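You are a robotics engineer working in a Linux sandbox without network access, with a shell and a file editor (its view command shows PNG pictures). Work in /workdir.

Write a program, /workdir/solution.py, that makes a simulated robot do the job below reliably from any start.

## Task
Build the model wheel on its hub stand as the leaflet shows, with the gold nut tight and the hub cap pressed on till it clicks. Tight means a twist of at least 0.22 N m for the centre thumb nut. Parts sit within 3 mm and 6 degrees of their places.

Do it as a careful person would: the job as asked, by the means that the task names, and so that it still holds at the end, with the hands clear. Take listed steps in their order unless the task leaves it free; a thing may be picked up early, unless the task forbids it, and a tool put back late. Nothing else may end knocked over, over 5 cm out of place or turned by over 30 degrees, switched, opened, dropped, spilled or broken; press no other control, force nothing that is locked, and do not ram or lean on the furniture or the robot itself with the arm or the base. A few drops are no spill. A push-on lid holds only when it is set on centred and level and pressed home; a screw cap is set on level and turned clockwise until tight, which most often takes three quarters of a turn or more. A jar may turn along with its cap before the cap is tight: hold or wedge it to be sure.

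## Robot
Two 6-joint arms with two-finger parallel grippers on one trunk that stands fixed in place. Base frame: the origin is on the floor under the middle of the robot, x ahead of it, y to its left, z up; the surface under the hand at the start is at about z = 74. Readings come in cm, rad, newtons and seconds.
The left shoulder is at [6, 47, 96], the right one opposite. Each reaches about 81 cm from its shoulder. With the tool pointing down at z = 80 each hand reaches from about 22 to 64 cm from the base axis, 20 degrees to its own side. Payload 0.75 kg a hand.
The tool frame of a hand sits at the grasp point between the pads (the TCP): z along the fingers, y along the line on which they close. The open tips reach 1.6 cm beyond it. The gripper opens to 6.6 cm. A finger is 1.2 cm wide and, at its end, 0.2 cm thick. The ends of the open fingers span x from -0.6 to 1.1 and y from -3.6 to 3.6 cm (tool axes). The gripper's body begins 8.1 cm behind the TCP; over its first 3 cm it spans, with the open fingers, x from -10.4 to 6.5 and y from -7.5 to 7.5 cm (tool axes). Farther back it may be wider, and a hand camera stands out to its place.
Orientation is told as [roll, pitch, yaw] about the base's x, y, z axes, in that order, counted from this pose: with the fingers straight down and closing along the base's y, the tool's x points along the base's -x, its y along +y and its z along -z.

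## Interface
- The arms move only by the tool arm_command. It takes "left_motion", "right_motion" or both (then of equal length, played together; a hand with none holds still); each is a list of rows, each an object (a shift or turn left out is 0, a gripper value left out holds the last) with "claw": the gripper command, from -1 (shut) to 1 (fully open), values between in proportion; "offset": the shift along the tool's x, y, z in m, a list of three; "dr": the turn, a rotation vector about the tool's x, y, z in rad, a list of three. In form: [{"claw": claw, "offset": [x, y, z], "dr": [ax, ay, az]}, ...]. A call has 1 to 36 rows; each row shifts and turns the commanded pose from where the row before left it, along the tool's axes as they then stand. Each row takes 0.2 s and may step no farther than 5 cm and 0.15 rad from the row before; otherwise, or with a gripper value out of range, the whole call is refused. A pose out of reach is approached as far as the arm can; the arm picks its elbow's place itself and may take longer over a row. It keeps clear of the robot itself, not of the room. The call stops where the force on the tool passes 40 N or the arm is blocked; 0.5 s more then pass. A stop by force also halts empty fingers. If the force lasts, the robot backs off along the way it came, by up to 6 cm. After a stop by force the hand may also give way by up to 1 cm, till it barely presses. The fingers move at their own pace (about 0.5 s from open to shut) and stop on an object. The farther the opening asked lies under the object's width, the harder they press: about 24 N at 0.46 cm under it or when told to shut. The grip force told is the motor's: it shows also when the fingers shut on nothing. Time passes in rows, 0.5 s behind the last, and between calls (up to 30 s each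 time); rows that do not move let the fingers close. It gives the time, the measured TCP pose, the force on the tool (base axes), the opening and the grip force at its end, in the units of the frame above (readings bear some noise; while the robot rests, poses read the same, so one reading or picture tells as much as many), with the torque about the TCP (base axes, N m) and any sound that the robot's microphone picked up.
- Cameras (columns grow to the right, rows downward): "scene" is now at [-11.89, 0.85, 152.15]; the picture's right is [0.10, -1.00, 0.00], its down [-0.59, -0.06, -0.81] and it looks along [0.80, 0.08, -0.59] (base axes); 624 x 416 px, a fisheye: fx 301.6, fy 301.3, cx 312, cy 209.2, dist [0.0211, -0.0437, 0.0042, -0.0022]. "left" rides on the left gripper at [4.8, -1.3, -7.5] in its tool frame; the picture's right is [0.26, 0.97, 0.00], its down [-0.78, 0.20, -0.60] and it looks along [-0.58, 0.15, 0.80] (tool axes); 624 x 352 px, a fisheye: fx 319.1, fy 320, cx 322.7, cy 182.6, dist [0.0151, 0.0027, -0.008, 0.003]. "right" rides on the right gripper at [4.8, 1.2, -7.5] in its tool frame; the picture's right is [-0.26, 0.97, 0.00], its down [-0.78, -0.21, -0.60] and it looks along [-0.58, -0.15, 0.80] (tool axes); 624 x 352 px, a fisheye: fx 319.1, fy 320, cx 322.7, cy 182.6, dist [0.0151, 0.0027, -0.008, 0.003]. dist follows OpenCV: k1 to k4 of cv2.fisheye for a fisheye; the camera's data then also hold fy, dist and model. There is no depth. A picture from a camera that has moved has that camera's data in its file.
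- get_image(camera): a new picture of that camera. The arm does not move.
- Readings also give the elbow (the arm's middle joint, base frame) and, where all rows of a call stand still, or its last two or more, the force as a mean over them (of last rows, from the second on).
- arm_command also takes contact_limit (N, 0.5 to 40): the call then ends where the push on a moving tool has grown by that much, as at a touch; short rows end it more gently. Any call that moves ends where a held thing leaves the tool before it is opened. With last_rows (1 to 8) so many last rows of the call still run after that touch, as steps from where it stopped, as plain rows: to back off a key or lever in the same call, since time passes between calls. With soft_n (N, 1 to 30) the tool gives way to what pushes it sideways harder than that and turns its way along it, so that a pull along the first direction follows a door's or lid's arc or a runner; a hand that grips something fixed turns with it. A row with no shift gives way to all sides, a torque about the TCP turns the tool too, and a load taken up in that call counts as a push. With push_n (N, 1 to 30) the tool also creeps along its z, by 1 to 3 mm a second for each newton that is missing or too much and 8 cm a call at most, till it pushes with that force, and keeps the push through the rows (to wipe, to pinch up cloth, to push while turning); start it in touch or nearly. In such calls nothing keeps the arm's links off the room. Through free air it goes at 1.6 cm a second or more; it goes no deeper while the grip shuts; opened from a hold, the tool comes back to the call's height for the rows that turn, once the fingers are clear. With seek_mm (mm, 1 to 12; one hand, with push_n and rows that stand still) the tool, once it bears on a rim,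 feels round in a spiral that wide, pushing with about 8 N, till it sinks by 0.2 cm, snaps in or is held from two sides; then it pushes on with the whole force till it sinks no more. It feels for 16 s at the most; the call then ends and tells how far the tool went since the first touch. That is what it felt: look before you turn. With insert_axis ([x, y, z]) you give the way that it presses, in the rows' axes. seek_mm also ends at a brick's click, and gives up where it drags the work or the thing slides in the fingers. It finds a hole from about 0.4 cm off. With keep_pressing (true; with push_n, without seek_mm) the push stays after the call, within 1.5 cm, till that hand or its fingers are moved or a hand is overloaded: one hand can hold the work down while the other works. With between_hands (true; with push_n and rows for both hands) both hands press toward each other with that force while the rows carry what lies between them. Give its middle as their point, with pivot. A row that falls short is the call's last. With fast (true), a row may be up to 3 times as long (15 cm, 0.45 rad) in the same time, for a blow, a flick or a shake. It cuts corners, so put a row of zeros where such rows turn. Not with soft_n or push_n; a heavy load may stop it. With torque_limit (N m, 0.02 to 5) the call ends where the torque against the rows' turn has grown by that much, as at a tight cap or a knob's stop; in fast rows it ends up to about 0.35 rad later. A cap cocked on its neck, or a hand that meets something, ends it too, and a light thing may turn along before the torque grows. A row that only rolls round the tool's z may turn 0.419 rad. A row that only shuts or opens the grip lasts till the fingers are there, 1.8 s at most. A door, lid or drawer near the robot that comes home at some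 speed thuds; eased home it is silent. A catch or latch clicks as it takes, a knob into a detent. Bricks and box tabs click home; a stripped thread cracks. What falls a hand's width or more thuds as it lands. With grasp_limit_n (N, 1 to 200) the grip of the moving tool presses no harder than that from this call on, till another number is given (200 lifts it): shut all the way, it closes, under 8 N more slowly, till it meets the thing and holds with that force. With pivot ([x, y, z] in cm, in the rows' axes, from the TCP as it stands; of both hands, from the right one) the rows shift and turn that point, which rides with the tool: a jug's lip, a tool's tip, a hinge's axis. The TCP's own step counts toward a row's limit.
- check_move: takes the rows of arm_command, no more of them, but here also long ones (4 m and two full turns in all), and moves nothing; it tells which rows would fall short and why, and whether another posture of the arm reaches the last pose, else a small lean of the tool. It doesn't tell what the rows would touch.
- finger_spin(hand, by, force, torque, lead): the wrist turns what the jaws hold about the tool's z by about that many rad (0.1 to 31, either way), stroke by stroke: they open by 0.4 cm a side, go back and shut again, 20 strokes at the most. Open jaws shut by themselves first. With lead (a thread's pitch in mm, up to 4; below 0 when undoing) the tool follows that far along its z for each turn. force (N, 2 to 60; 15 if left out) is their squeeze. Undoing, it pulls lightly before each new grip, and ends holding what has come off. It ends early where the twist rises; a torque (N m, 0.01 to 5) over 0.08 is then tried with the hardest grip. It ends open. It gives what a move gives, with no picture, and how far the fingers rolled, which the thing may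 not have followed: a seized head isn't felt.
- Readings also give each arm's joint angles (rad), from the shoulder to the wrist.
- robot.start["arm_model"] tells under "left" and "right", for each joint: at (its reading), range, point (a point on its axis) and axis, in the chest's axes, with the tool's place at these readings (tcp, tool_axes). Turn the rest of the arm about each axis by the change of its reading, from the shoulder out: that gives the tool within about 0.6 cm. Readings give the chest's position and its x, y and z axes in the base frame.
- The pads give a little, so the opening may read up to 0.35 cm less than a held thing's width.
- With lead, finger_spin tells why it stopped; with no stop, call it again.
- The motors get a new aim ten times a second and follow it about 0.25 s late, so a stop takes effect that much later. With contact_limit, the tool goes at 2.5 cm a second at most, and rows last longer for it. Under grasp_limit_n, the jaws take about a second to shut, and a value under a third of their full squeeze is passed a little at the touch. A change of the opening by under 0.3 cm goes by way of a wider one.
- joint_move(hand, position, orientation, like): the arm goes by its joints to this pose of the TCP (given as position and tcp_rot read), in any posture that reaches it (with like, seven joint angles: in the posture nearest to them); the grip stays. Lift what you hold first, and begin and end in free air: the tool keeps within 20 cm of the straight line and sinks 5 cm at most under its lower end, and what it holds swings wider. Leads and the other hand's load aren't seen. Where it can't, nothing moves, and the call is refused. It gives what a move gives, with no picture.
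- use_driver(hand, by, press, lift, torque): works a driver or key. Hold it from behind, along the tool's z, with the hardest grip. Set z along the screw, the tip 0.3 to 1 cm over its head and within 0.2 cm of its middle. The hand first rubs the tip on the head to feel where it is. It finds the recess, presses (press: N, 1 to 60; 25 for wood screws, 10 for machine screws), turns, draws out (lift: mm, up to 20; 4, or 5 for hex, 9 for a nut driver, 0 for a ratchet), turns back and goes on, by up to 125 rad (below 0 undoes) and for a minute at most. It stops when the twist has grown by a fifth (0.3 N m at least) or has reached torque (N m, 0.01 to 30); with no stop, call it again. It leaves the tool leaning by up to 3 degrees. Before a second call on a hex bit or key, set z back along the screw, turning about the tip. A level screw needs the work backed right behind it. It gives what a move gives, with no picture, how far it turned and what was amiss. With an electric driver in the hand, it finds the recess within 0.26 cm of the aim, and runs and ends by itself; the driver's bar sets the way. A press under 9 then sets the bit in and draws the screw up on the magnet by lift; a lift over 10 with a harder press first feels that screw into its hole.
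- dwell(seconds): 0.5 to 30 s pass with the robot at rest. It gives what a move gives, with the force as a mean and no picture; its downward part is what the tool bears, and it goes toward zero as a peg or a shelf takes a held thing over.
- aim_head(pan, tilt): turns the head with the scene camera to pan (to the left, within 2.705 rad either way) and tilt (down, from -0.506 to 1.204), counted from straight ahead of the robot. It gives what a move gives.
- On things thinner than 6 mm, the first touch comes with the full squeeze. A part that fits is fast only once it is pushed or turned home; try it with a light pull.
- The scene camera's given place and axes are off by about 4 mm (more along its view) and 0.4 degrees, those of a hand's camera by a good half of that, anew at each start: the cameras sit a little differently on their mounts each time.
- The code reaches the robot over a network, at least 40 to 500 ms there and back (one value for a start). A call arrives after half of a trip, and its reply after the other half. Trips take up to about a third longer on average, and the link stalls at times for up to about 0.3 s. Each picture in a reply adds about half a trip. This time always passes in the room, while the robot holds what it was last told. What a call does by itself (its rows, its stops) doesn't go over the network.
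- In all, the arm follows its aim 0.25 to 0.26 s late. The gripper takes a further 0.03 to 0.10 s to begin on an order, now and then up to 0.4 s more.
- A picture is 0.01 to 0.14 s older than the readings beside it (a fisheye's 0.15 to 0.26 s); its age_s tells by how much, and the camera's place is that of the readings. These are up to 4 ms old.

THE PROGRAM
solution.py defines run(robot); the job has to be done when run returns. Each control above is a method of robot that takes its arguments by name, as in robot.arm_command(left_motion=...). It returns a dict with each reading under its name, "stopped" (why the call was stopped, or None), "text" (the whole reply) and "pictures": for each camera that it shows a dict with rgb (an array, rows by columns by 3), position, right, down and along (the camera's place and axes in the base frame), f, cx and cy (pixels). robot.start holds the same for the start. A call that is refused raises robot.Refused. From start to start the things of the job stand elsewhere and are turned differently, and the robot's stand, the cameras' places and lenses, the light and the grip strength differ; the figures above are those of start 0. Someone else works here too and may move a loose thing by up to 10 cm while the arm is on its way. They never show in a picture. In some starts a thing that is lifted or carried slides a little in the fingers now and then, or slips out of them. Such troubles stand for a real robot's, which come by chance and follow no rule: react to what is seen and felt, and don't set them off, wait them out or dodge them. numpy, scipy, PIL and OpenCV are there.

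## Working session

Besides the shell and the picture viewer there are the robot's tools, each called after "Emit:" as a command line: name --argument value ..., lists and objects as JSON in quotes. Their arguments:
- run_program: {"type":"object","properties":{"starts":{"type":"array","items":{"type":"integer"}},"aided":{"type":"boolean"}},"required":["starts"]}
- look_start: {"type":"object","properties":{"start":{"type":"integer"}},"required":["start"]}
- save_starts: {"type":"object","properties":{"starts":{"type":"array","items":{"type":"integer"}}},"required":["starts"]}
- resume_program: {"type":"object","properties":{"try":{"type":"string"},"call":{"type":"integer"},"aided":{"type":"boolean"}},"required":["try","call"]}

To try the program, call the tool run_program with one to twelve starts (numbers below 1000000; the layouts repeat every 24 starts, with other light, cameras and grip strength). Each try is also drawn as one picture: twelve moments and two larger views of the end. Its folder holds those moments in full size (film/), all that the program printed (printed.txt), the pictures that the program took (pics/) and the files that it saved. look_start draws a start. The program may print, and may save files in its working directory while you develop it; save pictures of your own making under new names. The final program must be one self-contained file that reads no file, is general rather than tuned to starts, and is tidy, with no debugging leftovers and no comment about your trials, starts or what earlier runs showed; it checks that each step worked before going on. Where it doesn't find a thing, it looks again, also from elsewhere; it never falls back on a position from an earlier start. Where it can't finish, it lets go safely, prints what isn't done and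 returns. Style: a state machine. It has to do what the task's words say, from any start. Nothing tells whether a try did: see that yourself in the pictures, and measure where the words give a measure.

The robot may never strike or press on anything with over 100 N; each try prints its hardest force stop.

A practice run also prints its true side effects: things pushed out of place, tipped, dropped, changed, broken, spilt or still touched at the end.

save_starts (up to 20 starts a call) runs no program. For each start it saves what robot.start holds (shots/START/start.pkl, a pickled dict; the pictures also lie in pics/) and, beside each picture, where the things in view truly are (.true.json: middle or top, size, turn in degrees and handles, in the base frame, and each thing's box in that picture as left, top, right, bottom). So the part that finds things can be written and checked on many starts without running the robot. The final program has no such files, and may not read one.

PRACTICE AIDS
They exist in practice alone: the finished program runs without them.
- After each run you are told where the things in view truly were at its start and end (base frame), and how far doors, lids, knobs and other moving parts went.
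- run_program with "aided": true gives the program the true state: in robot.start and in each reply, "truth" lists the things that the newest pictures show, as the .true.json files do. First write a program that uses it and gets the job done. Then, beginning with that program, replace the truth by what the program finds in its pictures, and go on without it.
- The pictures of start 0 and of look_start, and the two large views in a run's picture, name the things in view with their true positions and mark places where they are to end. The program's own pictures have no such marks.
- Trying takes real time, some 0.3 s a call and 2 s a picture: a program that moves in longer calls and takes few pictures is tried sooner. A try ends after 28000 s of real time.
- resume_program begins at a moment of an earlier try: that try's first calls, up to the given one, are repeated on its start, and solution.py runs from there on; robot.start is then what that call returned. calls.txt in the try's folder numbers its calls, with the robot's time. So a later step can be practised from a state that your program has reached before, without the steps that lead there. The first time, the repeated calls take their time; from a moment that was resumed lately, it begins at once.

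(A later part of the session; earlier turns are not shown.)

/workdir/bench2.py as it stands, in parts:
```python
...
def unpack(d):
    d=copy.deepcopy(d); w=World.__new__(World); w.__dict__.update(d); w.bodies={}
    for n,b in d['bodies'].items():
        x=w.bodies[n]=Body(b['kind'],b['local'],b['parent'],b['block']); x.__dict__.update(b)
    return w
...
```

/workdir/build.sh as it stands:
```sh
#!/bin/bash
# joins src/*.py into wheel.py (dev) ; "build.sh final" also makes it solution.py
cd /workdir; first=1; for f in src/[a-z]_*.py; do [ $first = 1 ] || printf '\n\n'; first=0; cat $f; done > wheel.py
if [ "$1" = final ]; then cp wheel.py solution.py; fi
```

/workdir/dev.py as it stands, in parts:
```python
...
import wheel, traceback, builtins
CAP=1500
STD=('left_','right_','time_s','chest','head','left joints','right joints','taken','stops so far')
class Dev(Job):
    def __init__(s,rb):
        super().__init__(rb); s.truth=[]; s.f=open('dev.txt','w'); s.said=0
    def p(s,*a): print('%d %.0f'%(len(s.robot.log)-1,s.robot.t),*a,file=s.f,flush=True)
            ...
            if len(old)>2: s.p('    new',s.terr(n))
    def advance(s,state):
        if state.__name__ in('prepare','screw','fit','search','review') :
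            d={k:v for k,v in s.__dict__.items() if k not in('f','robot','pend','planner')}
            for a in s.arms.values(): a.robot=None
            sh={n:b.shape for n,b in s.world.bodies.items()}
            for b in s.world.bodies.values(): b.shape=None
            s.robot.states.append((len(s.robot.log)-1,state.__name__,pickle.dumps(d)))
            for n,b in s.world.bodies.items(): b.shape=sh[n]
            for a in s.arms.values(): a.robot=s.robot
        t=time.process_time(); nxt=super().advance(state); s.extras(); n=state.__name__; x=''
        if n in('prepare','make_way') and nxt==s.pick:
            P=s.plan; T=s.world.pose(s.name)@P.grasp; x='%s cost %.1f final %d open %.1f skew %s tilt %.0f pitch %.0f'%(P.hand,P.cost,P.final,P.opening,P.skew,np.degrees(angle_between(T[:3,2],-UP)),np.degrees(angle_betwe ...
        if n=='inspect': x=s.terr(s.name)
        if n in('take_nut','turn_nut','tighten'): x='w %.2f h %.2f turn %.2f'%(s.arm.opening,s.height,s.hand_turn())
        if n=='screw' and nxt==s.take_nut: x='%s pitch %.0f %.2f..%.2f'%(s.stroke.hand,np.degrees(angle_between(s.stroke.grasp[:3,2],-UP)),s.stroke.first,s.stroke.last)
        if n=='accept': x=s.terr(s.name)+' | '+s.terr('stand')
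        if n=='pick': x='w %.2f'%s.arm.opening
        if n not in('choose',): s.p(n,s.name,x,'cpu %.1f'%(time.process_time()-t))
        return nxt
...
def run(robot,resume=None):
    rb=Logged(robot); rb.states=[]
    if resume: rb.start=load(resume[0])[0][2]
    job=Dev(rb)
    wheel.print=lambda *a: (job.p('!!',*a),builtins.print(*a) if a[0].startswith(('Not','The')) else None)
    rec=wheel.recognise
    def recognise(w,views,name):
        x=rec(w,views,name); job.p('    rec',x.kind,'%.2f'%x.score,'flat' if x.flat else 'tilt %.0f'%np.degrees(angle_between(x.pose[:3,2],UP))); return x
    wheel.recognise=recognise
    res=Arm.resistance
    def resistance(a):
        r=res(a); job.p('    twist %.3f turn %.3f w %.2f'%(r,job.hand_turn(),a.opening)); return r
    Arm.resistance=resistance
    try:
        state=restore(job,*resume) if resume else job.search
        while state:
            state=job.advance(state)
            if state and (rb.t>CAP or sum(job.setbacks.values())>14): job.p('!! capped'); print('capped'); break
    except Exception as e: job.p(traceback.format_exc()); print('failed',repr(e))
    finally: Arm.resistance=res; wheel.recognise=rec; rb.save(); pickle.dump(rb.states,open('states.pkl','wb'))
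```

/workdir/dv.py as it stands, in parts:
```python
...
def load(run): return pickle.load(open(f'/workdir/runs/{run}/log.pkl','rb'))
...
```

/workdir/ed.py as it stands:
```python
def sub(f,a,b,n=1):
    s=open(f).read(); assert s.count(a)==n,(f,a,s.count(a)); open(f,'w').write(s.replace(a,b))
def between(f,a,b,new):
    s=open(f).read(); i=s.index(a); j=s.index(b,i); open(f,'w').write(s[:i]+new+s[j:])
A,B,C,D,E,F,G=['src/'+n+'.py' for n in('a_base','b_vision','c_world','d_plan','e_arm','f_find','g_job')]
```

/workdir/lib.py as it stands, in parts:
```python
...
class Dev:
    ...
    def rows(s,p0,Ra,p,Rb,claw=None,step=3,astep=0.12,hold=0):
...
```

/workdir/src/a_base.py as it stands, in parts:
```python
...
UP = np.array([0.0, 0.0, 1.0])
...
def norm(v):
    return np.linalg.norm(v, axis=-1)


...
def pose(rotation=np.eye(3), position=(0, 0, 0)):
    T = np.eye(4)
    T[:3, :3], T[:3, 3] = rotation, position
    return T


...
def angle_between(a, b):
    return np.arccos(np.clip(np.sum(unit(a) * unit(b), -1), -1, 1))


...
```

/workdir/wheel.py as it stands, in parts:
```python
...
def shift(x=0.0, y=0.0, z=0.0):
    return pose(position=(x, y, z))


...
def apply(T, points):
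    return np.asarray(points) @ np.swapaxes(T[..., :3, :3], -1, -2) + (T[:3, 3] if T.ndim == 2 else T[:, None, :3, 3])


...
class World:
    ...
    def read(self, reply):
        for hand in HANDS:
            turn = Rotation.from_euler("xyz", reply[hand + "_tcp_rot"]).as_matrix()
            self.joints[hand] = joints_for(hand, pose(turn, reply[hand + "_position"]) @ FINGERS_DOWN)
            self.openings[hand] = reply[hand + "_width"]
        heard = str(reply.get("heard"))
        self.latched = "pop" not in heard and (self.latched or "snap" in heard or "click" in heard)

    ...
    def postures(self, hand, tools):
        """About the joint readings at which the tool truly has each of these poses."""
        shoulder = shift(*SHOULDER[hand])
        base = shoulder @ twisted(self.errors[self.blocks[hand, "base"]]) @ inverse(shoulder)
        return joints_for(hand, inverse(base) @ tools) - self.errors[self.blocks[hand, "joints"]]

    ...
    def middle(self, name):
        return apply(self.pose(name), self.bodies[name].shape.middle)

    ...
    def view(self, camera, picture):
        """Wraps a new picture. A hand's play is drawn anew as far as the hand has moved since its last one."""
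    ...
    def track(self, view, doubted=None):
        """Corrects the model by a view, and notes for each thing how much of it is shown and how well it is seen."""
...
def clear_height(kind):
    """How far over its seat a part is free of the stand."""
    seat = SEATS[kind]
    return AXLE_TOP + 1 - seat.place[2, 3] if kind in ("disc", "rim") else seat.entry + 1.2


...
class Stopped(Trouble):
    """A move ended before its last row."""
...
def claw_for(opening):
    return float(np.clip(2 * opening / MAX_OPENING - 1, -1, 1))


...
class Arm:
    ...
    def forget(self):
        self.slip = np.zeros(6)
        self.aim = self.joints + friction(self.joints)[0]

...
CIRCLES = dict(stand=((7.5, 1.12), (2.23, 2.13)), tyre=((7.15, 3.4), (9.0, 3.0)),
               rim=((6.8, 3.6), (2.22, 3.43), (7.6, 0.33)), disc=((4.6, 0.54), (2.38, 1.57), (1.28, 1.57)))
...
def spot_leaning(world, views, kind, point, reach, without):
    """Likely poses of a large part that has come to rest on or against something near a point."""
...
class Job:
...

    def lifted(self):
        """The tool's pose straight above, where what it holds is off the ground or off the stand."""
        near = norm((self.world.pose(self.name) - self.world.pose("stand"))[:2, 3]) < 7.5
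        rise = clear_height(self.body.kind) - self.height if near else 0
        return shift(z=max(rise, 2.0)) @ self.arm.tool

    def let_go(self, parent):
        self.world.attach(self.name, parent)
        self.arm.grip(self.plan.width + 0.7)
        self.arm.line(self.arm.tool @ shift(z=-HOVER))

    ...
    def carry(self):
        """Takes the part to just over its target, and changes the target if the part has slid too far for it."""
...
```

```bash
cd /workdir; cat bench2.py; ls bench2; cat > k3.py <<'E'
from dv import *
from bench import unpack
import glob
for f in sorted(glob.glob('bench2/015*.pkl'))[int(sys.argv[1])::2]:
    run=f[7:-4]; L=load(run); out=''
    for r in pickle.load(open(f,'rb')):
        nxt={'stand':'disc','caliper':'rim','rim':'tyre'}.get(str(r['name']).split()[0])
        if not nxt or r['state']!=('inspect' if nxt=='disc' else 'verify'): continue
        w=unpack(r['world']); v=w.view(r['hand'],L[r['i']][2]['pictures'][r['hand']]); w.track(v); w.bodies.pop(nxt,None)
        s=max(spot_leaning(w,[v],nxt,w.middle('stand')+UP,6,[]),key=lambda s:s.score,default=None)
        if s: out+=' %s %.2f(%.0f,%.1f)'%(nxt,s.score,np.degrees(angle_between(s.pose[:3,2],UP)),norm((s.pose-w.pose('stand'))[:2,3]))
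    print(run,out,flush=True)
E
python k3.py 0 > o1.txt & python k3.py 1; wait; cat o1.txt
```

```text
from dv import *
import wheel, glob
cv2.setNumThreads(1)
RUNS=sorted(os.path.basename(f)[:-4] for f in glob.glob('/workdir/bench2/*.pkl'))
def unpack(d):
    d=copy.deepcopy(d); w=World.__new__(World); w.__dict__.update(d); w.bodies={}
    for n,b in d['bodies'].items():
        x=w.bodies[n]=Body(b['kind'],b['local'],b['parent'],b['block']); x.__dict__.update(b)
    return w
def records(run,test=lambda r:True):
    L=load(run)
    for r in pickle.load(open(f'/workdir/bench2/{run}.pkl','rb')):
        if r['i']<len(L) and test(r):
            r['picture']=L[r['i']][2]['pictures'][r['hand']]; r['truth']=L[r['i']][2].get('truth') or []; yield r
def kind(r): return r['world']['bodies'].get(r['name'],{}).get('kind')
def relook(r,args=None):
    w=unpack(r['world']); v=w.view(r['hand'],r['picture']); a=r['args'] if args is None else args
    doubts=[wheel.STAND_SLID] if r['built'] else []
    w.track_doubting(v,doubts if not a or a[0] is None else doubts+[Doubt(r['name'],*a)]); return w,v
def true_of(r,w):
    n=r['name']; c=[t for t in r['truth'] if KIND.get(t['name'])==w.bodies[n].kind]
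    return min(c,key=lambda t:norm(np.array(t['centre'])-w.middle(n))) if c else None
def tilt(w,n): return np.degrees(angle_between(w.pose(n)[:3,2],UP))
014_start48.pkl
014_start49.pkl
014_start50.pkl
014_start51.pkl
014_start52.pkl
014_start53.pkl
014_start54.pkl
014_start55.pkl
014_start56.pkl
014_start57.pkl
014_start58.pkl
014_start59.pkl
015_start60.pkl
015_start61.pkl
015_start62.pkl
015_start63.pkl
015_start64.pkl
015_start65.pkl
015_start67.pkl
015_start68.pkl
015_start69.pkl
015_start71.pkl
015_start78.pkl
015_start83.pkl
015_start61  disc -0.04(66,6.3) disc 0.05(41,12.0) rim -0.04(42,2.4) tyre -0.05(39,2.3)
015_start63  disc -0.05(47,6.3) disc -0.01(49,6.7) rim 0.05(39,6.7) tyre -0.03(48,3.9)
015_start65  disc -0.02(59,6.6) disc -0.00(32,13.3) rim 0.01(10,5.9) tyre -0.02(19,2.3)
015_start68  disc -0.03(65,5.2) disc -0.00(56,6.5) rim 0.28(25,20.6) tyre -0.05(33,5.4)
015_start71  disc -0.05(66,6.1) disc 0.00(49,6.6) rim 0.07(8,0.2) rim 0.00(11,3.9) tyre -0.05(48,2.4)
015_start83  disc 0.02(65,4.9) disc 0.13(59,7.3) rim -0.01(53,10.6) tyre 0.02(33,6.0)
015_start60  disc -0.07(59,6.6) disc 0.06(59,7.3) rim -0.03(42,2.4) tyre -0.04(33,5.9)
015_start62  disc -0.03(66,6.0) disc 0.05(58,7.1) rim 0.06(10,0.5) tyre -0.03(20,3.2)
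015_start64  disc -0.01(66,6.2) disc 0.03(33,13.8) rim -0.05(40,5.4) tyre -0.04(20,3.1)
015_start67  disc -0.00(60,6.6) disc 0.08(59,7.3) rim 0.04(3,10.3) tyre 0.07(24,1.4)
015_start69  disc 0.02(50,6.9) disc -0.07(49,6.6) rim -0.03(1,4.2) tyre -0.02(45,5.0)
015_start78  disc 0.05(66,6.9) disc -0.08(46,6.8) rim -0.03(53,10.4) tyre -0.03(45,5.0)
```

```bash
cd /workdir; python - <<'E'
from ed import *
between(G,'    def lifted(self):','    def let_go(','''    def lifted(self):
        """The tool's pose straight above, where its load is off the ground or, as far as the arm reaches, off the stand."""
        T, body = self.world.pose(self.name), self.body
        near = norm((T - self.world.pose("stand"))[:2, 3]) < 7.5 + 0.8 * body.shape.radius * (body.kind in CIRCLES)
        lowest = self.height + apply(T, body.shape.corners)[:, 2].min() - T[2, 3]
        rises = np.linspace(2.0, max(2.0, near * (clear_height(body.kind) - lowest)), 6)
        tools = np.array([shift(z=rise) @ self.arm.tool for rise in rises])
        return tools[np.sum(self.world.postures(self.arm.hand, tools[1:])[:, 2] > 0.25)]

''')
s=open('dev.py').read()
s=s.replace("CAP=1500\n","CAP=1500\nDROPS={}; UNTIL=99\nexec(open('/workdir/devcfg.py').read())\n")
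s=s.replace("    def advance(s,state):\n","""    def carry(s):
        k=s.body.kind; s.dropped=getattr(s,'dropped',Counter()); rnd=np.random.RandomState(int(s.robot.t*10))
        if k in DROPS and s.dropped[k]<DROPS[k][2] and s.plan.final and not s.failures[s.name]:
            s.dropped[k]+=1; a=s.arm; f=rnd.uniform(*DROPS[k][:2])
            def send(rows,**o):
                del a.send; n=max(int(f*len(rows)),3); rows=rows[:n+3]; rows[n-2]['claw']=claw_for(a.opening+0.9); s.p('   DROP',k,'%.2f'%f)
                a.send(rows); a.forget(); raise Stopped('let go on purpose')
            a.send=send
        return super().carry()
    def advance(s,state):
""")
s=s.replace("if state and (rb.t>CAP or sum(job.setbacks.values())>14)","if state and (rb.t>CAP or len(job.built)>=UNTIL or sum(job.setbacks.values())>14+2*len(DROPS))")
open('dev.py','w').write(s)
open('devcfg.py','w').write("DROPS=dict(disc=(0.5,0.95,1),caliper=(0.4,0.9,1),rim=(0.45,0.95,1),tyre=(0.45,0.95,1),spacer=(0.4,0.9,1)); UNTIL=5; CAP=900\n")
E
./build.sh; python dry.py 0 6 | tail; cp wheel.py wheel017.py; printf "import sys; sys.path.insert(0,'/workdir')\nfrom dev import run\n" > solution.py; grep -n "state==\|nxt==" dev.py | head
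```

```text
0 capped
   t 340 cpu 22 set-downs 5 ['11 28 !! carry: let go on purpose', '45 93 !! carry: let go on purpose', '82 170 !! carry: let go on purpose', '114 233 !! carry: let go on purpose']
6 capped
   t 348 cpu 13 set-downs 5 ['12 36 !! carry: let go on purpose', '47 112 !! carry: let go on purpose', '81 175 !! carry: let go on purpose', '113 238 !! carry: let go on purpose']
61:        if n in('prepare','make_way') and nxt==s.pick:
65:        if n=='screw' and nxt==s.take_nut: x='%s pitch %.0f %.2f..%.2f'%(s.stroke.hand,np.degrees(angle_between(s.stroke.grasp[:3,2],-UP)),s.stroke.first,s.stroke.last)
```

Emit:
run_program --starts '[192,193,194,195,196,197,198,199,200,201,202,203]' --aided true

```text
start 192: the program ran to its end; ended at 802 s after 384 calls; force stops 0; side effects: none; picture: runs/018_start192/film.png
truly, at the start (base frame, cm): brake disc middle [52.7, 24.5, 76.0], turned -10.0 degrees; brake caliper middle [38.6, -11.4, 76.4], turned 120.0 degrees; wheel rim middle [54.9, -18.8, 77.0], turned 119.0 degrees; model tyre middle [35.1, 34.2, 76.9], turned 173.0 degrees; spacer collar middle [59.3, 6.0, 75.5], turned 145.0 degrees; spoke insert middle [50.1, -39.3, 76.2], turned -93.0 degrees; spoke insert middle [29.6, -43.0, 75.7], turned 1.0 degrees; spoke insert middle [27.2, -24.3, 75.9], turned -142.0 degrees; spoke insert middle [34.8, -42.7, 75.7], turned 16.0 degrees; spoke insert middle [39.2, -33.8, 76.2], turned -154.0 degrees; centre thumb nut middle [63.6, 18.3, 74.6], turned -162.0 degrees; hub cap middle [31.2, 15.0, 76.0], turned 19.0 degrees; hub stand middle [41.5, 0.5, 79.4], turned -90.0 degrees; wheel board middle [43.5, 0.5, 74.6], turned -90.0 degrees
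truly, at the end (base frame, cm): brake disc middle [41.6, 0.5, 78.2], turned -47.0 degrees; brake caliper middle [37.5, -2.3, 77.6], turned -144.0 degrees; wheel rim middle [41.6, 0.5, 78.8], turned 126.0 degrees; model tyre middle [41.6, 0.5, 79.1], turned 178.0 degrees; spacer collar middle [46.3, 2.3, 78.0], turned -129.0 degrees; spoke insert middle [50.1, -39.3, 76.2], turned -93.0 degrees; spoke insert middle [29.6, -43.0, 75.7], turned 1.0 degrees; spoke insert middle [27.1, -24.3, 75.9], turned -143.0 degrees; spoke insert middle [34.8, -42.8, 75.7], turned 16.0 degrees; spoke insert middle [39.2, -33.8, 76.2], turned -154.0 degrees; centre thumb nut middle [63.6, 18.3, 74.6], turned -162.0 degrees; hub cap middle [31.2, 15.0, 76.0], turned 19.0 degrees
Not done: spacer, nut, insert, insert, insert, insert, insert, cap

start 193: the program ran to its end; ended at 230 s after 126 calls; force stops 0; side effects: wm caliper is still touched; picture: runs/018_start193/film.png
truly, at the start (base frame, cm): brake disc middle [56.5, 19.7, 76.0], turned 3.0 degrees; brake caliper middle [54.9, 7.8, 76.4], turned -85.0 degrees; wheel rim middle [50.0, -20.0, 77.0], turned -90.0 degrees; model tyre middle [35.4, 35.7, 76.9], turned -93.0 degrees; spacer collar middle [52.5, 29.0, 75.6], turned 95.0 degrees; spoke insert middle [35.6, 14.1, 76.2], turned -8.0 degrees; spoke insert middle [31.4, -25.3, 76.2], turned 82.0 degrees; spoke insert middle [31.3, -43.5, 75.0], turned 67.0 degrees; spoke insert middle [26.7, -17.8, 75.6], turned 178.0 degrees; spoke insert middle [50.6, -35.3, 76.2], turned 47.0 degrees; centre thumb nut middle [29.3, 15.5, 75.8], turned -71.0 degrees; hub cap middle [61.5, 11.6, 74.8], turned -131.0 degrees; hub stand middle [41.5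, 0.5, 79.4], turned -90.0 degrees; wheel board middle [43.5, 0.5, 74.6], turned -90.0 degrees
truly, at the end (base frame, cm): brake disc middle [41.5, 0.5, 78.2], turned -30.0 degrees; brake caliper middle [9.0, -14.2, 6.3], turned 94.0 degrees; wheel rim middle [50.0, -20.0, 77.0], turned -90.0 degrees; model tyre middle [35.4, 35.7, 76.9], turned -93.0 degrees; spacer collar middle [52.5, 29.0, 75.6], turned 95.0 degrees; spoke insert middle [35.6, 14.1, 76.2], turned -8.0 degrees; spoke insert middle [31.4, -25.3, 76.2], turned 82.0 degrees; spoke insert middle [31.3, -43.5, 75.0], turned 67.0 degrees; spoke insert middle [26.7, -17.8, 75.6], turned 178.0 degrees; spoke insert middle [50.6, -35.3, 76.2], turned 47.0 degrees; centre thumb nut middle [29.3, 15.5, 75.8], turned -71.0 degrees
Not done: caliper, rim, tyre, spacer, nut, insert, insert, insert, insert, insert, cap

start 194: the program ran to its end; ended at 597 s after 285 calls; force stops 0; side effects: none; picture: runs/018_start194/film.png
truly, at the start (base frame, cm): brake disc middle [56.4, 28.5, 76.0], turned 92.0 degrees; brake caliper middle [29.5, 14.7, 76.4], turned -22.0 degrees; wheel rim middle [50.0, -20.0, 77.0], turned -90.0 degrees; model tyre middle [39.0, 31.0, 76.9], turned -90.0 degrees; spacer collar middle [63.4, 5.0, 74.4], turned 100.0 degrees; spoke insert middle [54.2, -7.0, 76.2], turned -175.0 degrees; spoke insert middle [30.1, -0.4, 76.2], turned -173.0 degrees; spoke insert middle [50.1, -33.4, 76.2], turned 26.0 degrees; spoke insert middle [29.5, -20.9, 76.2], turned 96.0 degrees; spoke insert middle [39.8, -36.2, 76.2], turned -17.0 degrees; centre thumb nut middle [63.0, -8.7, 74.6], turned -68.0 degrees; hub cap middle [52.3, 8.1, 76.0], turned -108.0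 degrees; hub stand middle [41.5, 0.5, 79.4], turned -90.0 degrees; wheel board middle [43.5, 0.5, 74.6], turned -90.0 degrees
truly, at the end (base frame, cm): brake disc middle [41.5, 0.5, 78.2], turned 17.0 degrees; brake caliper middle [37.5, -2.4, 77.6], turned -144.0 degrees; wheel rim middle [41.5, 0.5, 78.8], turned -88.0 degrees; model tyre middle [41.5, 0.5, 79.1], turned -90.0 degrees; spacer collar middle [43.7, 2.9, 80.8], turned 155.0 degrees; spoke insert middle [54.2, -7.0, 76.2], turned -175.0 degrees; spoke insert middle [30.1, -0.4, 76.2], turned -173.0 degrees; spoke insert middle [50.1, -33.4, 76.2], turned 26.0 degrees; spoke insert middle [29.5, -20.9, 76.2], turned 96.0 degrees; spoke insert middle [39.8, -36.2, 76.2], turned -17.0 degrees; centre thumb nut middle [63.0, -8.7, 74.6], turned -68.0 degrees; hub cap middle [52.3, 8.1, 76.0], turned -108.0 degrees
Not done: spacer, nut, insert, insert, insert, insert, insert, cap

start 195: the program ran to its end; ended at 234 s after 120 calls; force stops 0; side effects: wm caliper on the floor; picture: runs/018_start195/film.png
truly, at the start (base frame, cm): brake disc middle [50.4, 4.1, 76.0], turned 94.0 degrees; brake caliper middle [33.2, -10.4, 76.4], turned 41.0 degrees; wheel rim middle [62.0, -27.6, 77.0], turned -90.0 degrees; model tyre middle [45.5, 30.6, 76.9], turned 177.0 degrees; spacer collar middle [58.2, 14.0, 75.6], turned 98.0 degrees; spoke insert middle [60.7, -7.8, 76.2], turned 130.0 degrees; spoke insert middle [30.5, -24.3, 75.0], turned 179.0 degrees; spoke insert middle [30.8, -35.4, 75.0], turned -7.0 degrees; spoke insert middle [42.4, -26.6, 76.2], turned -83.0 degrees; spoke insert middle [46.4, -39.1, 76.2], turned 75.0 degrees; centre thumb nut middle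 [62.0, 5.3, 75.8], turned -25.0 degrees; hub cap middle [52.8, -49.6, 76.0], turned 91.0 degrees; hub stand middle [46.5, -9.5, 79.4], turned -90.0 degrees; wheel board middle [48.5, -9.5, 74.6], turned -90.0 degrees
truly, at the end (base frame, cm): brake disc middle [46.5, -9.4, 78.2], turned 122.0 degrees; brake caliper middle [0.0, -70.5, 1.2], turned 105.0 degrees; wheel rim middle [62.0, -27.6, 77.0], turned -90.0 degrees; model tyre middle [45.5, 30.6, 76.9], turned 177.0 degrees; spacer collar middle [58.2, 14.0, 75.6], turned 98.0 degrees; spoke insert middle [60.7, -7.8, 76.2], turned 130.0 degrees; spoke insert middle [30.5, -24.3, 75.0], turned 179.0 degrees; spoke insert middle [30.8, -35.4, 75.0], turned -7.0 degrees; spoke insert middle [42.4, -26.6, 76.2], turned -83.0 degrees; spoke insert middle [46.4, -39.1, 76.2], turned 75.0 degrees; centre thumb nut middle [62.0, 5.3, 75.8], turned -25.0 degrees; hub cap middle [52.8, -49.6, 76.0], turned 91.0 degrees
Not done: caliper, rim, tyre, spacer, nut, insert, insert, insert, insert, insert, cap

start 196: the program ran to its end; ended at 510 s after 287 calls; force stops 0; side effects: none; picture: runs/018_start196/film.png
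truly, at the start (base frame, cm): brake disc middle [61.8, 19.0, 76.0], turned 123.0 degrees; brake caliper middle [37.9, 10.9, 76.4], turned 69.0 degrees; wheel rim middle [55.0, -25.0, 77.0], turned -90.0 degrees; model tyre middle [43.3, 30.0, 76.9], turned 81.0 degrees; spacer collar middle [63.4, 8.6, 75.6], turned -41.0 degrees; spoke insert middle [30.5, -17.1, 75.0], turned -21.0 degrees; spoke insert middle [34.4, -25.8, 76.2], turned 105.0 degrees; spoke insert middle [32.3, -34.4, 76.0], turned -32.0 degrees; spoke insert middle [37.5, -44.7, 76.2], turned 86.0 degrees; spoke insert middle [41.6, -17.6, 76.2], turned 74.0 degrees; centre thumb nut middle [53.3, 7.4, 75.8], turned 155.0 degrees; hub cap middle [63.1, -7.7, 76.0], turned -139.0 degrees; hub stand middle [46.5, -4.5, 79.4], turned -90.0 degrees; wheel board middle [48.5, -4.5, 74.6], turned -90.0 degrees
truly, at the end (base frame, cm): brake disc middle [46.6, -4.5, 78.2], turned 89.0 degrees; brake caliper middle [42.6, -7.3, 77.6], turned -146.0 degrees; wheel rim middle [46.6, -4.5, 78.8], turned -90.0 degrees; model tyre middle [46.5, -4.5, 79.1], turned 92.0 degrees; spacer collar middle [46.6, -4.5, 80.8], turned -46.0 degrees; spoke insert middle [30.5, -17.1, 75.0], turned -21.0 degrees; spoke insert middle [34.4, -25.8, 76.2], turned 105.0 degrees; spoke insert middle [31.1, -34.3, 75.0], turned -9.0 degrees; spoke insert middle [37.5, -44.7, 76.2], turned 85.0 degrees; spoke insert middle [41.4, -17.6, 76.2], turned 74.0 degrees; centre thumb nut middle [53.0, 7.1, 75.8], turned 153.0 degrees; hub cap middle [63.1, -7.7, 76.0], turned -139.0 degrees; hub stand middle [46.5, -4.5, 79.4], turned -90.0 degrees; wheel board middle [48.5, -4.5, 74.6], turned -90.0 degrees; wheel leaflet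 middle [82.6, -2.8, 87.3], turned -92.0 degrees
capped

start 197: the program ran to its end; ended at 510 s after 286 calls; force stops 0; side effects: none; picture: runs/018_start197/film.png
truly, at the start (base frame, cm): brake disc middle [54.7, 21.0, 76.0], turned -6.0 degrees; brake caliper middle [31.2, 11.9, 76.4], turned 97.0 degrees; wheel rim middle [51.4, -19.3, 77.0], turned 75.0 degrees; model tyre middle [36.1, 39.5, 76.9], turned -12.0 degrees; spacer collar middle [54.0, 0.9, 75.6], turned 85.0 degrees; spoke insert middle [33.7, -12.1, 76.2], turned 37.0 degrees; spoke insert middle [32.8, -41.7, 75.7], turned 105.0 degrees; spoke insert middle [37.2, -22.3, 76.2], turned -146.0 degrees; spoke insert middle [26.1, -30.4, 75.0], turned 11.0 degrees; spoke insert middle [51.5, -39.3, 76.2], turned -103.0 degrees; centre thumb nut middle [64.2, 7.3, 74.6], turned -45.0 degrees; hub cap middle [39.2, -31.6, 76.0], turned -49.0 degrees; hub stand middle [41.5, 0.5, 79.4], turned -90.0 degrees; wheel board middle [43.5, 0.5, 74.6], turned -90.0 degrees
truly, at the end (base frame, cm): brake disc middle [41.6, 0.5, 78.2], turned -49.0 degrees; brake caliper middle [37.6, -2.4, 77.6], turned -144.0 degrees; wheel rim middle [41.5, 0.5, 78.8], turned 56.0 degrees; model tyre middle [41.4, 0.6, 79.1], turned -93.0 degrees; spacer collar middle [41.6, 0.5, 80.8], turned 127.0 degrees; spoke insert middle [33.7, -12.1, 76.2], turned 37.0 degrees; spoke insert middle [32.9, -41.9, 75.7], turned 99.0 degrees; spoke insert middle [37.2, -22.3, 76.2], turned -146.0 degrees; spoke insert middle [26.1, -30.4, 75.0], turned 11.0 degrees; spoke insert middle [51.5, -39.3, 76.2], turned -103.0 degrees; centre thumb nut middle [64.2, 7.3, 74.6], turned -45.0 degrees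; hub cap middle [39.2, -31.6, 76.0], turned -49.0 degrees; hub stand middle [41.5, 0.5, 79.4], turned -90.0 degrees; wheel board middle [43.5, 0.5, 74.6], turned -90.0 degrees; wheel leaflet middle [78.7, 6.1, 87.3], turned -90.0 degrees
capped

start 198: the program ran to its end; ended at 774 s after 367 calls; force stops 0; side effects: none; picture: runs/018_start198/film.png
truly, at the start (base frame, cm): brake disc middle [68.9, 18.0, 76.0], turned 28.0 degrees; brake caliper middle [39.5, -2.5, 76.4], turned -1.0 degrees; wheel rim middle [57.8, -25.4, 77.0], turned 2.0 degrees; model tyre middle [45.8, 31.7, 76.9], turned -157.0 degrees; spacer collar middle [35.6, 14.1, 74.4], turned -45.0 degrees; spoke insert middle [42.3, -21.2, 76.2], turned -100.0 degrees; spoke insert middle [34.8, -19.7, 75.0], turned -173.0 degrees; spoke insert middle [37.5, -9.6, 76.1], turned 95.0 degrees; spoke insert middle [47.0, -44.8, 75.0], turned 149.0 degrees; spoke insert middle [57.3, -42.6, 75.7], turned 37.0 degrees; centre thumb nut middle [70.9, -18.5, 74.6], turned 90.0 degrees; hub cap middle [38.4, -26.6, 76.0], turned 176.0 degrees; hub stand middle [51.5, 0.5, 79.4], turned -90.0 degrees; wheel board middle [53.5, 0.5, 74.6], turned -90.0 degrees
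truly, at the end (base frame, cm): brake disc middle [51.6, 0.5, 78.2], turned 15.0 degrees; brake caliper middle [47.6, -2.4, 77.6], turned -144.0 degrees; wheel rim middle [51.5, 0.5, 78.8], turned 54.0 degrees; model tyre middle [51.5, 0.5, 79.1], turned 145.0 degrees; spacer collar middle [47.1, 4.7, 81.1], turned -74.0 degrees; spoke insert middle [42.3, -21.2, 76.2], turned -100.0 degrees; spoke insert middle [34.8, -19.7, 75.0], turned -173.0 degrees; spoke insert middle [37.4, -9.6, 76.1], turned 95.0 degrees; spoke insert middle [47.0, -44.8, 75.0], turned 149.0 degrees; spoke insert middle [57.3, -42.7, 75.7], turned 37.0 degrees; centre thumb nut middle [70.9, -18.5, 74.6], turned 90.0 degrees; hub cap middle [38.4, -26.6, 76.0], turned 176.0 degrees
Not done: spacer, nut, insert, insert, insert, insert, insert, cap

start 199: the program ran to its end; ended at 483 s after 263 calls; force stops 0; side effects: none; picture: runs/018_start199/film.png
truly, at the start (base frame, cm): brake disc middle [61.6, 19.5, 76.0], turned 79.0 degrees; brake caliper middle [52.3, 11.1, 76.4], turned 114.0 degrees; wheel rim middle [54.3, -17.1, 77.0], turned -177.0 degrees; model tyre middle [40.1, 31.5, 76.9], turned -14.0 degrees; spacer collar middle [58.4, 29.0, 75.6], turned -48.0 degrees; spoke insert middle [59.3, -3.7, 76.2], turned -77.0 degrees; spoke insert middle [39.4, -28.4, 76.2], turned 77.0 degrees; spoke insert middle [30.9, -13.7, 75.0], turned 159.0 degrees; spoke insert middle [31.8, -38.9, 75.6], turned 176.0 degrees; spoke insert middle [61.3, -30.1, 76.2], turned -79.0 degrees; centre thumb nut middle [30.2, 6.2, 74.6], turned 20.0 degrees; hub cap middle [35.8, -3.6, 76.0], turned -38.0 degrees; hub stand middle [46.5, 0.5, 79.4], turned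 -90.0 degrees; wheel board middle [48.5, 0.5, 74.6], turned -90.0 degrees
truly, at the end (base frame, cm): brake disc middle [46.5, 0.5, 78.2], turned -30.0 degrees; brake caliper middle [42.6, -2.4, 77.6], turned -144.0 degrees; wheel rim middle [46.6, 0.5, 78.8], turned -162.0 degrees; model tyre middle [46.6, 0.5, 79.1], turned -6.0 degrees; spacer collar middle [46.5, 0.5, 80.8], turned -70.0 degrees; spoke insert middle [42.7, -14.2, 76.2], turned -151.0 degrees; spoke insert middle [39.4, -28.4, 76.2], turned 77.0 degrees; spoke insert middle [30.9, -13.7, 75.0], turned 159.0 degrees; spoke insert middle [31.7, -38.9, 75.6], turned 176.0 degrees; spoke insert middle [61.3, -30.1, 76.2], turned -79.0 degrees; centre thumb nut middle [30.2, 6.2, 74.6], turned 20.0 degrees; hub cap middle [35.8, -3.6, 76.0], turned -38.0 degrees; hub stand middle [46.5, 0.5, 79.4], turned -90.0 degrees; wheel board middle [48.5, 0.5, 74.6], turned -90.0 degrees; wheel leaflet middle [83.9, -0.7, 87.3], turned -77.0 degrees
capped

start 200: the program ran to its end; ended at 458 s after 240 calls; force stops 0; side effects: none; picture: runs/018_start200/film.png
truly, at the start (base frame, cm): brake disc middle [52.0, 19.0, 76.0], turned -90.0 degrees; brake caliper middle [54.3, -7.2, 76.4], turned -131.0 degrees; wheel rim middle [53.5, -19.5, 77.0], turned -166.0 degrees; model tyre middle [39.0, 31.0, 76.9], turned -90.0 degrees; spacer collar middle [37.8, -14.2, 75.6], turned -137.0 degrees; spoke insert middle [55.3, -35.0, 76.2], turned -129.0 degrees; spoke insert middle [40.0, -24.1, 76.2], turned -30.0 degrees; spoke insert middle [32.6, -32.4, 76.2], turned -157.0 degrees; spoke insert middle [35.7, -43.4, 75.0], turned -77.0 degrees; spoke insert middle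 [42.3, -36.1, 76.2], turned 62.0 degrees; centre thumb nut middle [31.0, -16.1, 75.8], turned 81.0 degrees; hub cap middle [51.3, 26.8, 76.0], turned -149.0 degrees; hub stand middle [41.5, 0.5, 79.4], turned -90.0 degrees; wheel board middle [43.5, 0.5, 74.6], turned -90.0 degrees
truly, at the end (base frame, cm): brake disc middle [41.6, 0.5, 78.2], turned -107.0 degrees; brake caliper middle [37.5, -2.3, 77.6], turned -144.0 degrees; wheel rim middle [41.5, 0.5, 78.8], turned -162.0 degrees; model tyre middle [41.5, 0.6, 79.1], turned -88.0 degrees; spacer collar middle [41.6, 0.6, 80.8], turned 36.0 degrees; spoke insert middle [55.3, -35.0, 76.2], turned -129.0 degrees; spoke insert middle [40.1, -24.1, 76.2], turned -30.0 degrees; spoke insert middle [32.6, -32.3, 76.2], turned -157.0 degrees; spoke insert middle [35.7, -43.4, 75.0], turned -77.0 degrees; spoke insert middle [42.3, -36.0, 76.2], turned 62.0 degrees; centre thumb nut middle [31.0, -16.1, 75.8], turned 81.0 degrees; hub cap middle [51.3, 26.8, 76.0], turned -149.0 degrees; hub stand middle [41.6, 0.5, 79.4], turned -90.0 degrees; wheel board middle [43.5, 0.5, 74.6], turned -90.0 degrees; wheel leaflet middle [77.0, 0.4, 87.3], turned -88.0 degrees
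capped

start 201: the program ran to its end; ended at 234 s after 137 calls; force stops 0; side effects: wm caliper is still touched; picture: runs/018_start201/film.png
truly, at the start (base frame, cm): brake disc middle [64.8, 11.7, 75.8], turned -88.0 degrees; brake caliper middle [61.6, -10.1, 76.4], turned -58.0 degrees; wheel rim middle [61.8, -26.1, 77.0], turned -2.0 degrees; model tyre middle [48.7, 34.6, 76.9], turned 146.0 degrees; spacer collar middle [33.1, 8.3, 75.6], turned -108.0 degrees; spoke insert middle [44.0, -18.6, 76.2], turned -64.0 degrees; spoke insert middle [40.9, -42.5, 76.2], turned -179.0 degrees; spoke insert middle [32.0, -32.5, 76.0], turned -114.0 degrees; spoke insert middle [29.8, -21.2, 75.0], turned -169.0 degrees; spoke insert middle [55.0, -44.5, 76.2], turned 12.0 degrees; centre thumb nut middle [31.3, -5.2, 75.2], turned -19.0 degrees; hub cap middle [28.9, 0.9, 74.8], turned -173.0 degrees; hub stand middle [46.5, -4.5, 79.4], turned -90.0 degrees; wheel board middle [48.5, -4.5, 74.6], turned -90.0 degrees
truly, at the end (base frame, cm): brake disc middle [46.6, -4.5, 78.2], turned -131.0 degrees; wheel rim middle [61.8, -26.1, 77.0], turned -2.0 degrees; model tyre middle [48.7, 34.6, 76.9], turned 146.0 degrees; spacer collar middle [33.1, 8.3, 75.6], turned -108.0 degrees; spoke insert middle [44.0, -18.6, 76.2], turned -64.0 degrees; spoke insert middle [40.9, -42.5, 76.2], turned -179.0 degrees; spoke insert middle [32.0, -32.5, 76.0], turned -114.0 degrees; spoke insert middle [29.8, -21.2, 75.0], turned -169.0 degrees; spoke insert middle [55.0, -44.5, 76.2], turned 12.0 degrees; centre thumb nut middle [31.3, -5.2, 75.2], turned -19.0 degrees; hub cap middle [28.9, 0.9, 74.8], turned -173.0 degrees
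Not done: caliper, rim, tyre, spacer, nut, insert, insert, insert, insert, insert, cap

start 202: the program ran to its end; ended at 526 s after 262 calls; force stops 0; side effects: none; picture: runs/018_start202/film.png
truly, at the start (base frame, cm): brake disc middle [50.5, 11.9, 76.0], turned -125.0 degrees; brake caliper middle [30.9, 14.6, 74.8], turned -7.0 degrees; wheel rim middle [61.4, -21.5, 77.0], turned -180.0 degrees; model tyre middle [48.4, 32.6, 76.9], turned 149.0 degrees; spacer collar middle [63.6, 9.0, 75.6], turned -27.0 degrees; spoke insert middle [30.0, -14.8, 75.0], turned -176.0 degrees; spoke insert middle [33.7, 0.7, 76.2], turned -34.0 degrees; spoke insert middle [60.3, -39.4, 76.2], turned 29.0 degrees; spoke insert middle [37.2, -49.9, 75.0], turned 29.0 degrees; spoke insert middle [42.7, -35.7, 76.2], turned -171.0 degrees; centre thumb nut middle [35.3, -23.5, 75.8], turned 28.0 degrees; hub cap middle [44.5, -18.3, 76.0], turned -62.0 degrees; hub stand middle [46.5, -4.5, 79.4], turned -90.0 degrees; wheel board middle [48.5, -4.5, 74.6], turned -90.0 degrees
truly, at the end (base frame, cm): brake disc middle [46.5, -4.5, 78.2], turned -105.0 degrees; brake caliper middle [42.6, -7.4, 77.6], turned -144.0 degrees; wheel rim middle [46.6, -4.5, 78.8], turned -163.0 degrees; model tyre middle [46.7, -4.6, 79.1], turned -178.0 degrees; spacer collar middle [46.6, -4.6, 80.8], turned -38.0 degrees; spoke insert middle [30.0, -14.8, 75.0], turned -176.0 degrees; spoke insert middle [33.5, 0.9, 76.2], turned -26.0 degrees; spoke insert middle [60.3, -39.4, 76.2], turned 30.0 degrees; spoke insert middle [37.2, -49.9, 75.0], turned 29.0 degrees; spoke insert middle [42.7, -35.7, 76.2], turned -171.0 degrees; centre thumb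 nut middle [35.3, -23.5, 75.8], turned 28.0 degrees; hub cap middle [44.5, -18.3, 76.0], turned -62.0 degrees; hub stand middle [46.6, -4.5, 79.4], turned -90.0 degrees; wheel board middle [48.5, -4.5, 74.6], turned -90.0 degrees; wheel leaflet middle [83.3, -3.2, 87.3], turned -83.0 degrees
capped

start 203: the program ran to its end; ended at 385 s after 202 calls; force stops 0; side effects: none; picture: runs/018_start203/film.png
truly, at the start (base frame, cm): brake disc middle [60.0, 10.3, 76.0], turned 21.0 degrees; brake caliper middle [35.8, 13.5, 76.4], turned -122.0 degrees; wheel rim middle [49.2, -23.2, 77.0], turned 176.0 degrees; model tyre middle [45.4, 34.9, 76.9], turned 161.0 degrees; spacer collar middle [59.7, -7.6, 75.6], turned 42.0 degrees; spoke insert middle [36.1, -18.7, 76.2], turned 50.0 degrees; spoke insert middle [31.6, -26.6, 75.9], turned -71.0 degrees; spoke insert middle [34.1, -9.3, 76.2], turned 168.0 degrees; spoke insert middle [52.3, -48.4, 75.0], turned -90.0 degrees; spoke insert middle [62.5, -30.7, 76.2], turned -37.0 degrees; centre thumb nut middle [46.3, 20.0, 75.8], turned 81.0 degrees; hub cap middle [67.5, -21.3, 74.8], turned -92.0 degrees; hub stand middle [46.5, -4.5, 79.4], turned -90.0 degrees; wheel board middle [48.5, -4.5, 74.6], turned -90.0 degrees
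truly, at the end (base frame, cm): brake disc middle [46.6, -4.5, 78.2], turned 8.0 degrees; brake caliper middle [42.6, -7.4, 77.6], turned -143.0 degrees; wheel rim middle [46.6, -7.2, 79.4], turned -165.0 degrees; model tyre middle [45.4, 34.9, 76.9], turned 161.0 degrees; spacer collar middle [35.5, 4.4, 75.6], turned 44.0 degrees; spoke insert middle [36.1, -18.7, 76.2], turned 50.0 degrees; spoke insert middle [31.6, -26.6, 75.9], turned -71.0 degrees; spoke insert middle [34.1, -9.3, 76.2], turned 168.0 degrees; spoke insert middle [52.3, -48.4, 75.0], turned -90.0 degrees; spoke insert middle [62.6, -30.7, 76.2], turned -37.0 degrees; centre thumb nut middle [46.3, 20.0, 75.8], turned 81.0 degrees
Not done: rim, tyre, spacer, nut, insert, insert, insert, insert, insert, cap
```

```bash
cd /workdir; cp wheel017.py wheel018.py; cat lg.sh; for s in 193 195 201; do echo == $s; grep -A9 "DROP caliper" runs/018_start$s/dev.txt | cut -c1-190; done; echo; echo == 203; grep -A75 "DROP rim" runs/018_start203/dev.txt | cut -c1-170
```

```text
#!/bin/bash
# lg.sh run from to [all]
awk -v a=$2 -v b=$3 '{n=$1; sub("#","",n); if(n+0>=a && n+0<=b) print}' /workdir/runs/$1/dev.txt | sed 's/cpu.*//; s/; the commanded pose.*//; s/  */ /g; s/\[ /[/g' | if [ "$4" = all ]; then cat; else grep -v " look \| rec "; fi | grep -v "stops so far" | cut -c1-170
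== 193
59 104    DROP caliper 0.78
60 108 !! carry: let go on purpose
   #60 heard: thud
60 108 carry caliper 5  cpu 0.1
63 112 recover caliper 5  cpu 0.0
66 119 search caliper 5  cpu 0.2
68 120 search caliper 5  cpu 0.1
70 125     look 
70 125 search caliper 5  cpu 0.3
73 132     look 
== 195
60 123    DROP caliper 0.79
61 129 !! carry: let go on purpose
   #61 heard: thud
61 129 carry caliper 5  cpu 0.1
62 130 recover caliper 5  cpu 0.0
65 136 search caliper 5  cpu 0.2
67 137 search caliper 5  cpu 0.1
69 141     look 
69 141 search caliper 5  cpu 0.2
71 144     look 
== 201
73 128    DROP caliper 0.62
74 130 !! carry: let go on purpose
   #74 heard: thud
74 130 carry caliper 5  cpu 0.0
75 131 recover caliper 5  cpu 0.0
78 136 search caliper 5  cpu 0.2
80 137 search caliper 5  cpu 0.1
82 141     look 
82 141 search caliper 5  cpu 0.2
84 143     look 

== 203
135 225    DROP rim 0.89
136 228 !! carry: let go on purpose
   #136 heard: thud
136 228 carry rim  cpu 0.1
137 229 recover rim  cpu 0.0
140 234 search rim  cpu 1.9
142 237 search rim  cpu 1.7
144 243     look 
144 243 search rim  cpu 3.4
146 249     look 
146 249 search rim  cpu 3.2
149 258     look 
149 258 search rim  cpu 3.0
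152 267     look 
152 267 search rim  cpu 3.3
155 276     look 
155 276 search rim  cpu 1.2
158 284     look 
158 284 search rim  cpu 1.9
161 291     look 
161 291 search rim  cpu 0.3
164 296     look 
164 296 search rim  cpu 1.7
167 302     look 
167 302 search rim  cpu 0.6
170 308     look 
170 308 search rim  cpu 0.3
173 313 search spacer 13  cpu 1.8
175 316 search spacer 13  cpu 1.7
177 321     look spacer [35.53  4.56 75.72] seen 0.71 shown 81 tilt 1/0 err [0.03 0.16 0.12]
177 321 search spacer 13  cpu 3.8
179 328     look spacer [35.53  4.56 75.72] seen 0.00 shown 0 tilt 1/0 err [0.03 0.16 0.12]
179 328 search spacer 13  cpu 3.2
181 334     look spacer [35.52  4.56 75.72] seen 0.89 shown 83 tilt 1/0 err [0.02 0.16 0.12]
181 334 search spacer 13  cpu 2.8
183 339     look spacer [35.52  4.56 75.72] seen 0.00 shown 0 tilt 1/0 err [0.02 0.16 0.12]
183 339 search spacer 13  cpu 3.2
186 349     look spacer [35.53  4.56 75.72] seen 0.00 shown 0 tilt 1/0 err [0.03 0.16 0.12]
186 349 search spacer 13  cpu 1.5
189 356     look spacer [35.52  4.56 75.72] seen 0.00 shown 0 tilt 1/0 err [0.02 0.16 0.12]
189 356 search spacer 13  cpu 3.0
192 365     look spacer [35.53  4.55 75.72] seen 0.00 shown 0 tilt 1/0 err [0.03 0.15 0.12]
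192 365 search spacer 13  cpu 0.3
195 370     look spacer [35.52  4.55 75.72] seen 0.00 shown 0 tilt 1/0 err [0.02 0.15 0.12]
195 370 search spacer 13  cpu 1.6
198 376     look spacer [35.52  4.54 75.72] seen 0.00 shown 0 tilt 1/0 err [0.02 0.14 0.12]
198 376 search spacer 13  cpu 0.6
201 382     look spacer [35.52  4.54 75.72] seen 0.00 shown 0 tilt 1/0 err [0.02 0.14 0.12]
201 382 search spacer 13  cpu 0.3
201 382 !! the rim wasn't found
201 382 search spacer 13  cpu 0.0
202 385 !! Not done: rim, tyre, spacer, nut, insert, insert, insert, insert, insert, cap
202 385 finish spacer 13  cpu 0.0
```

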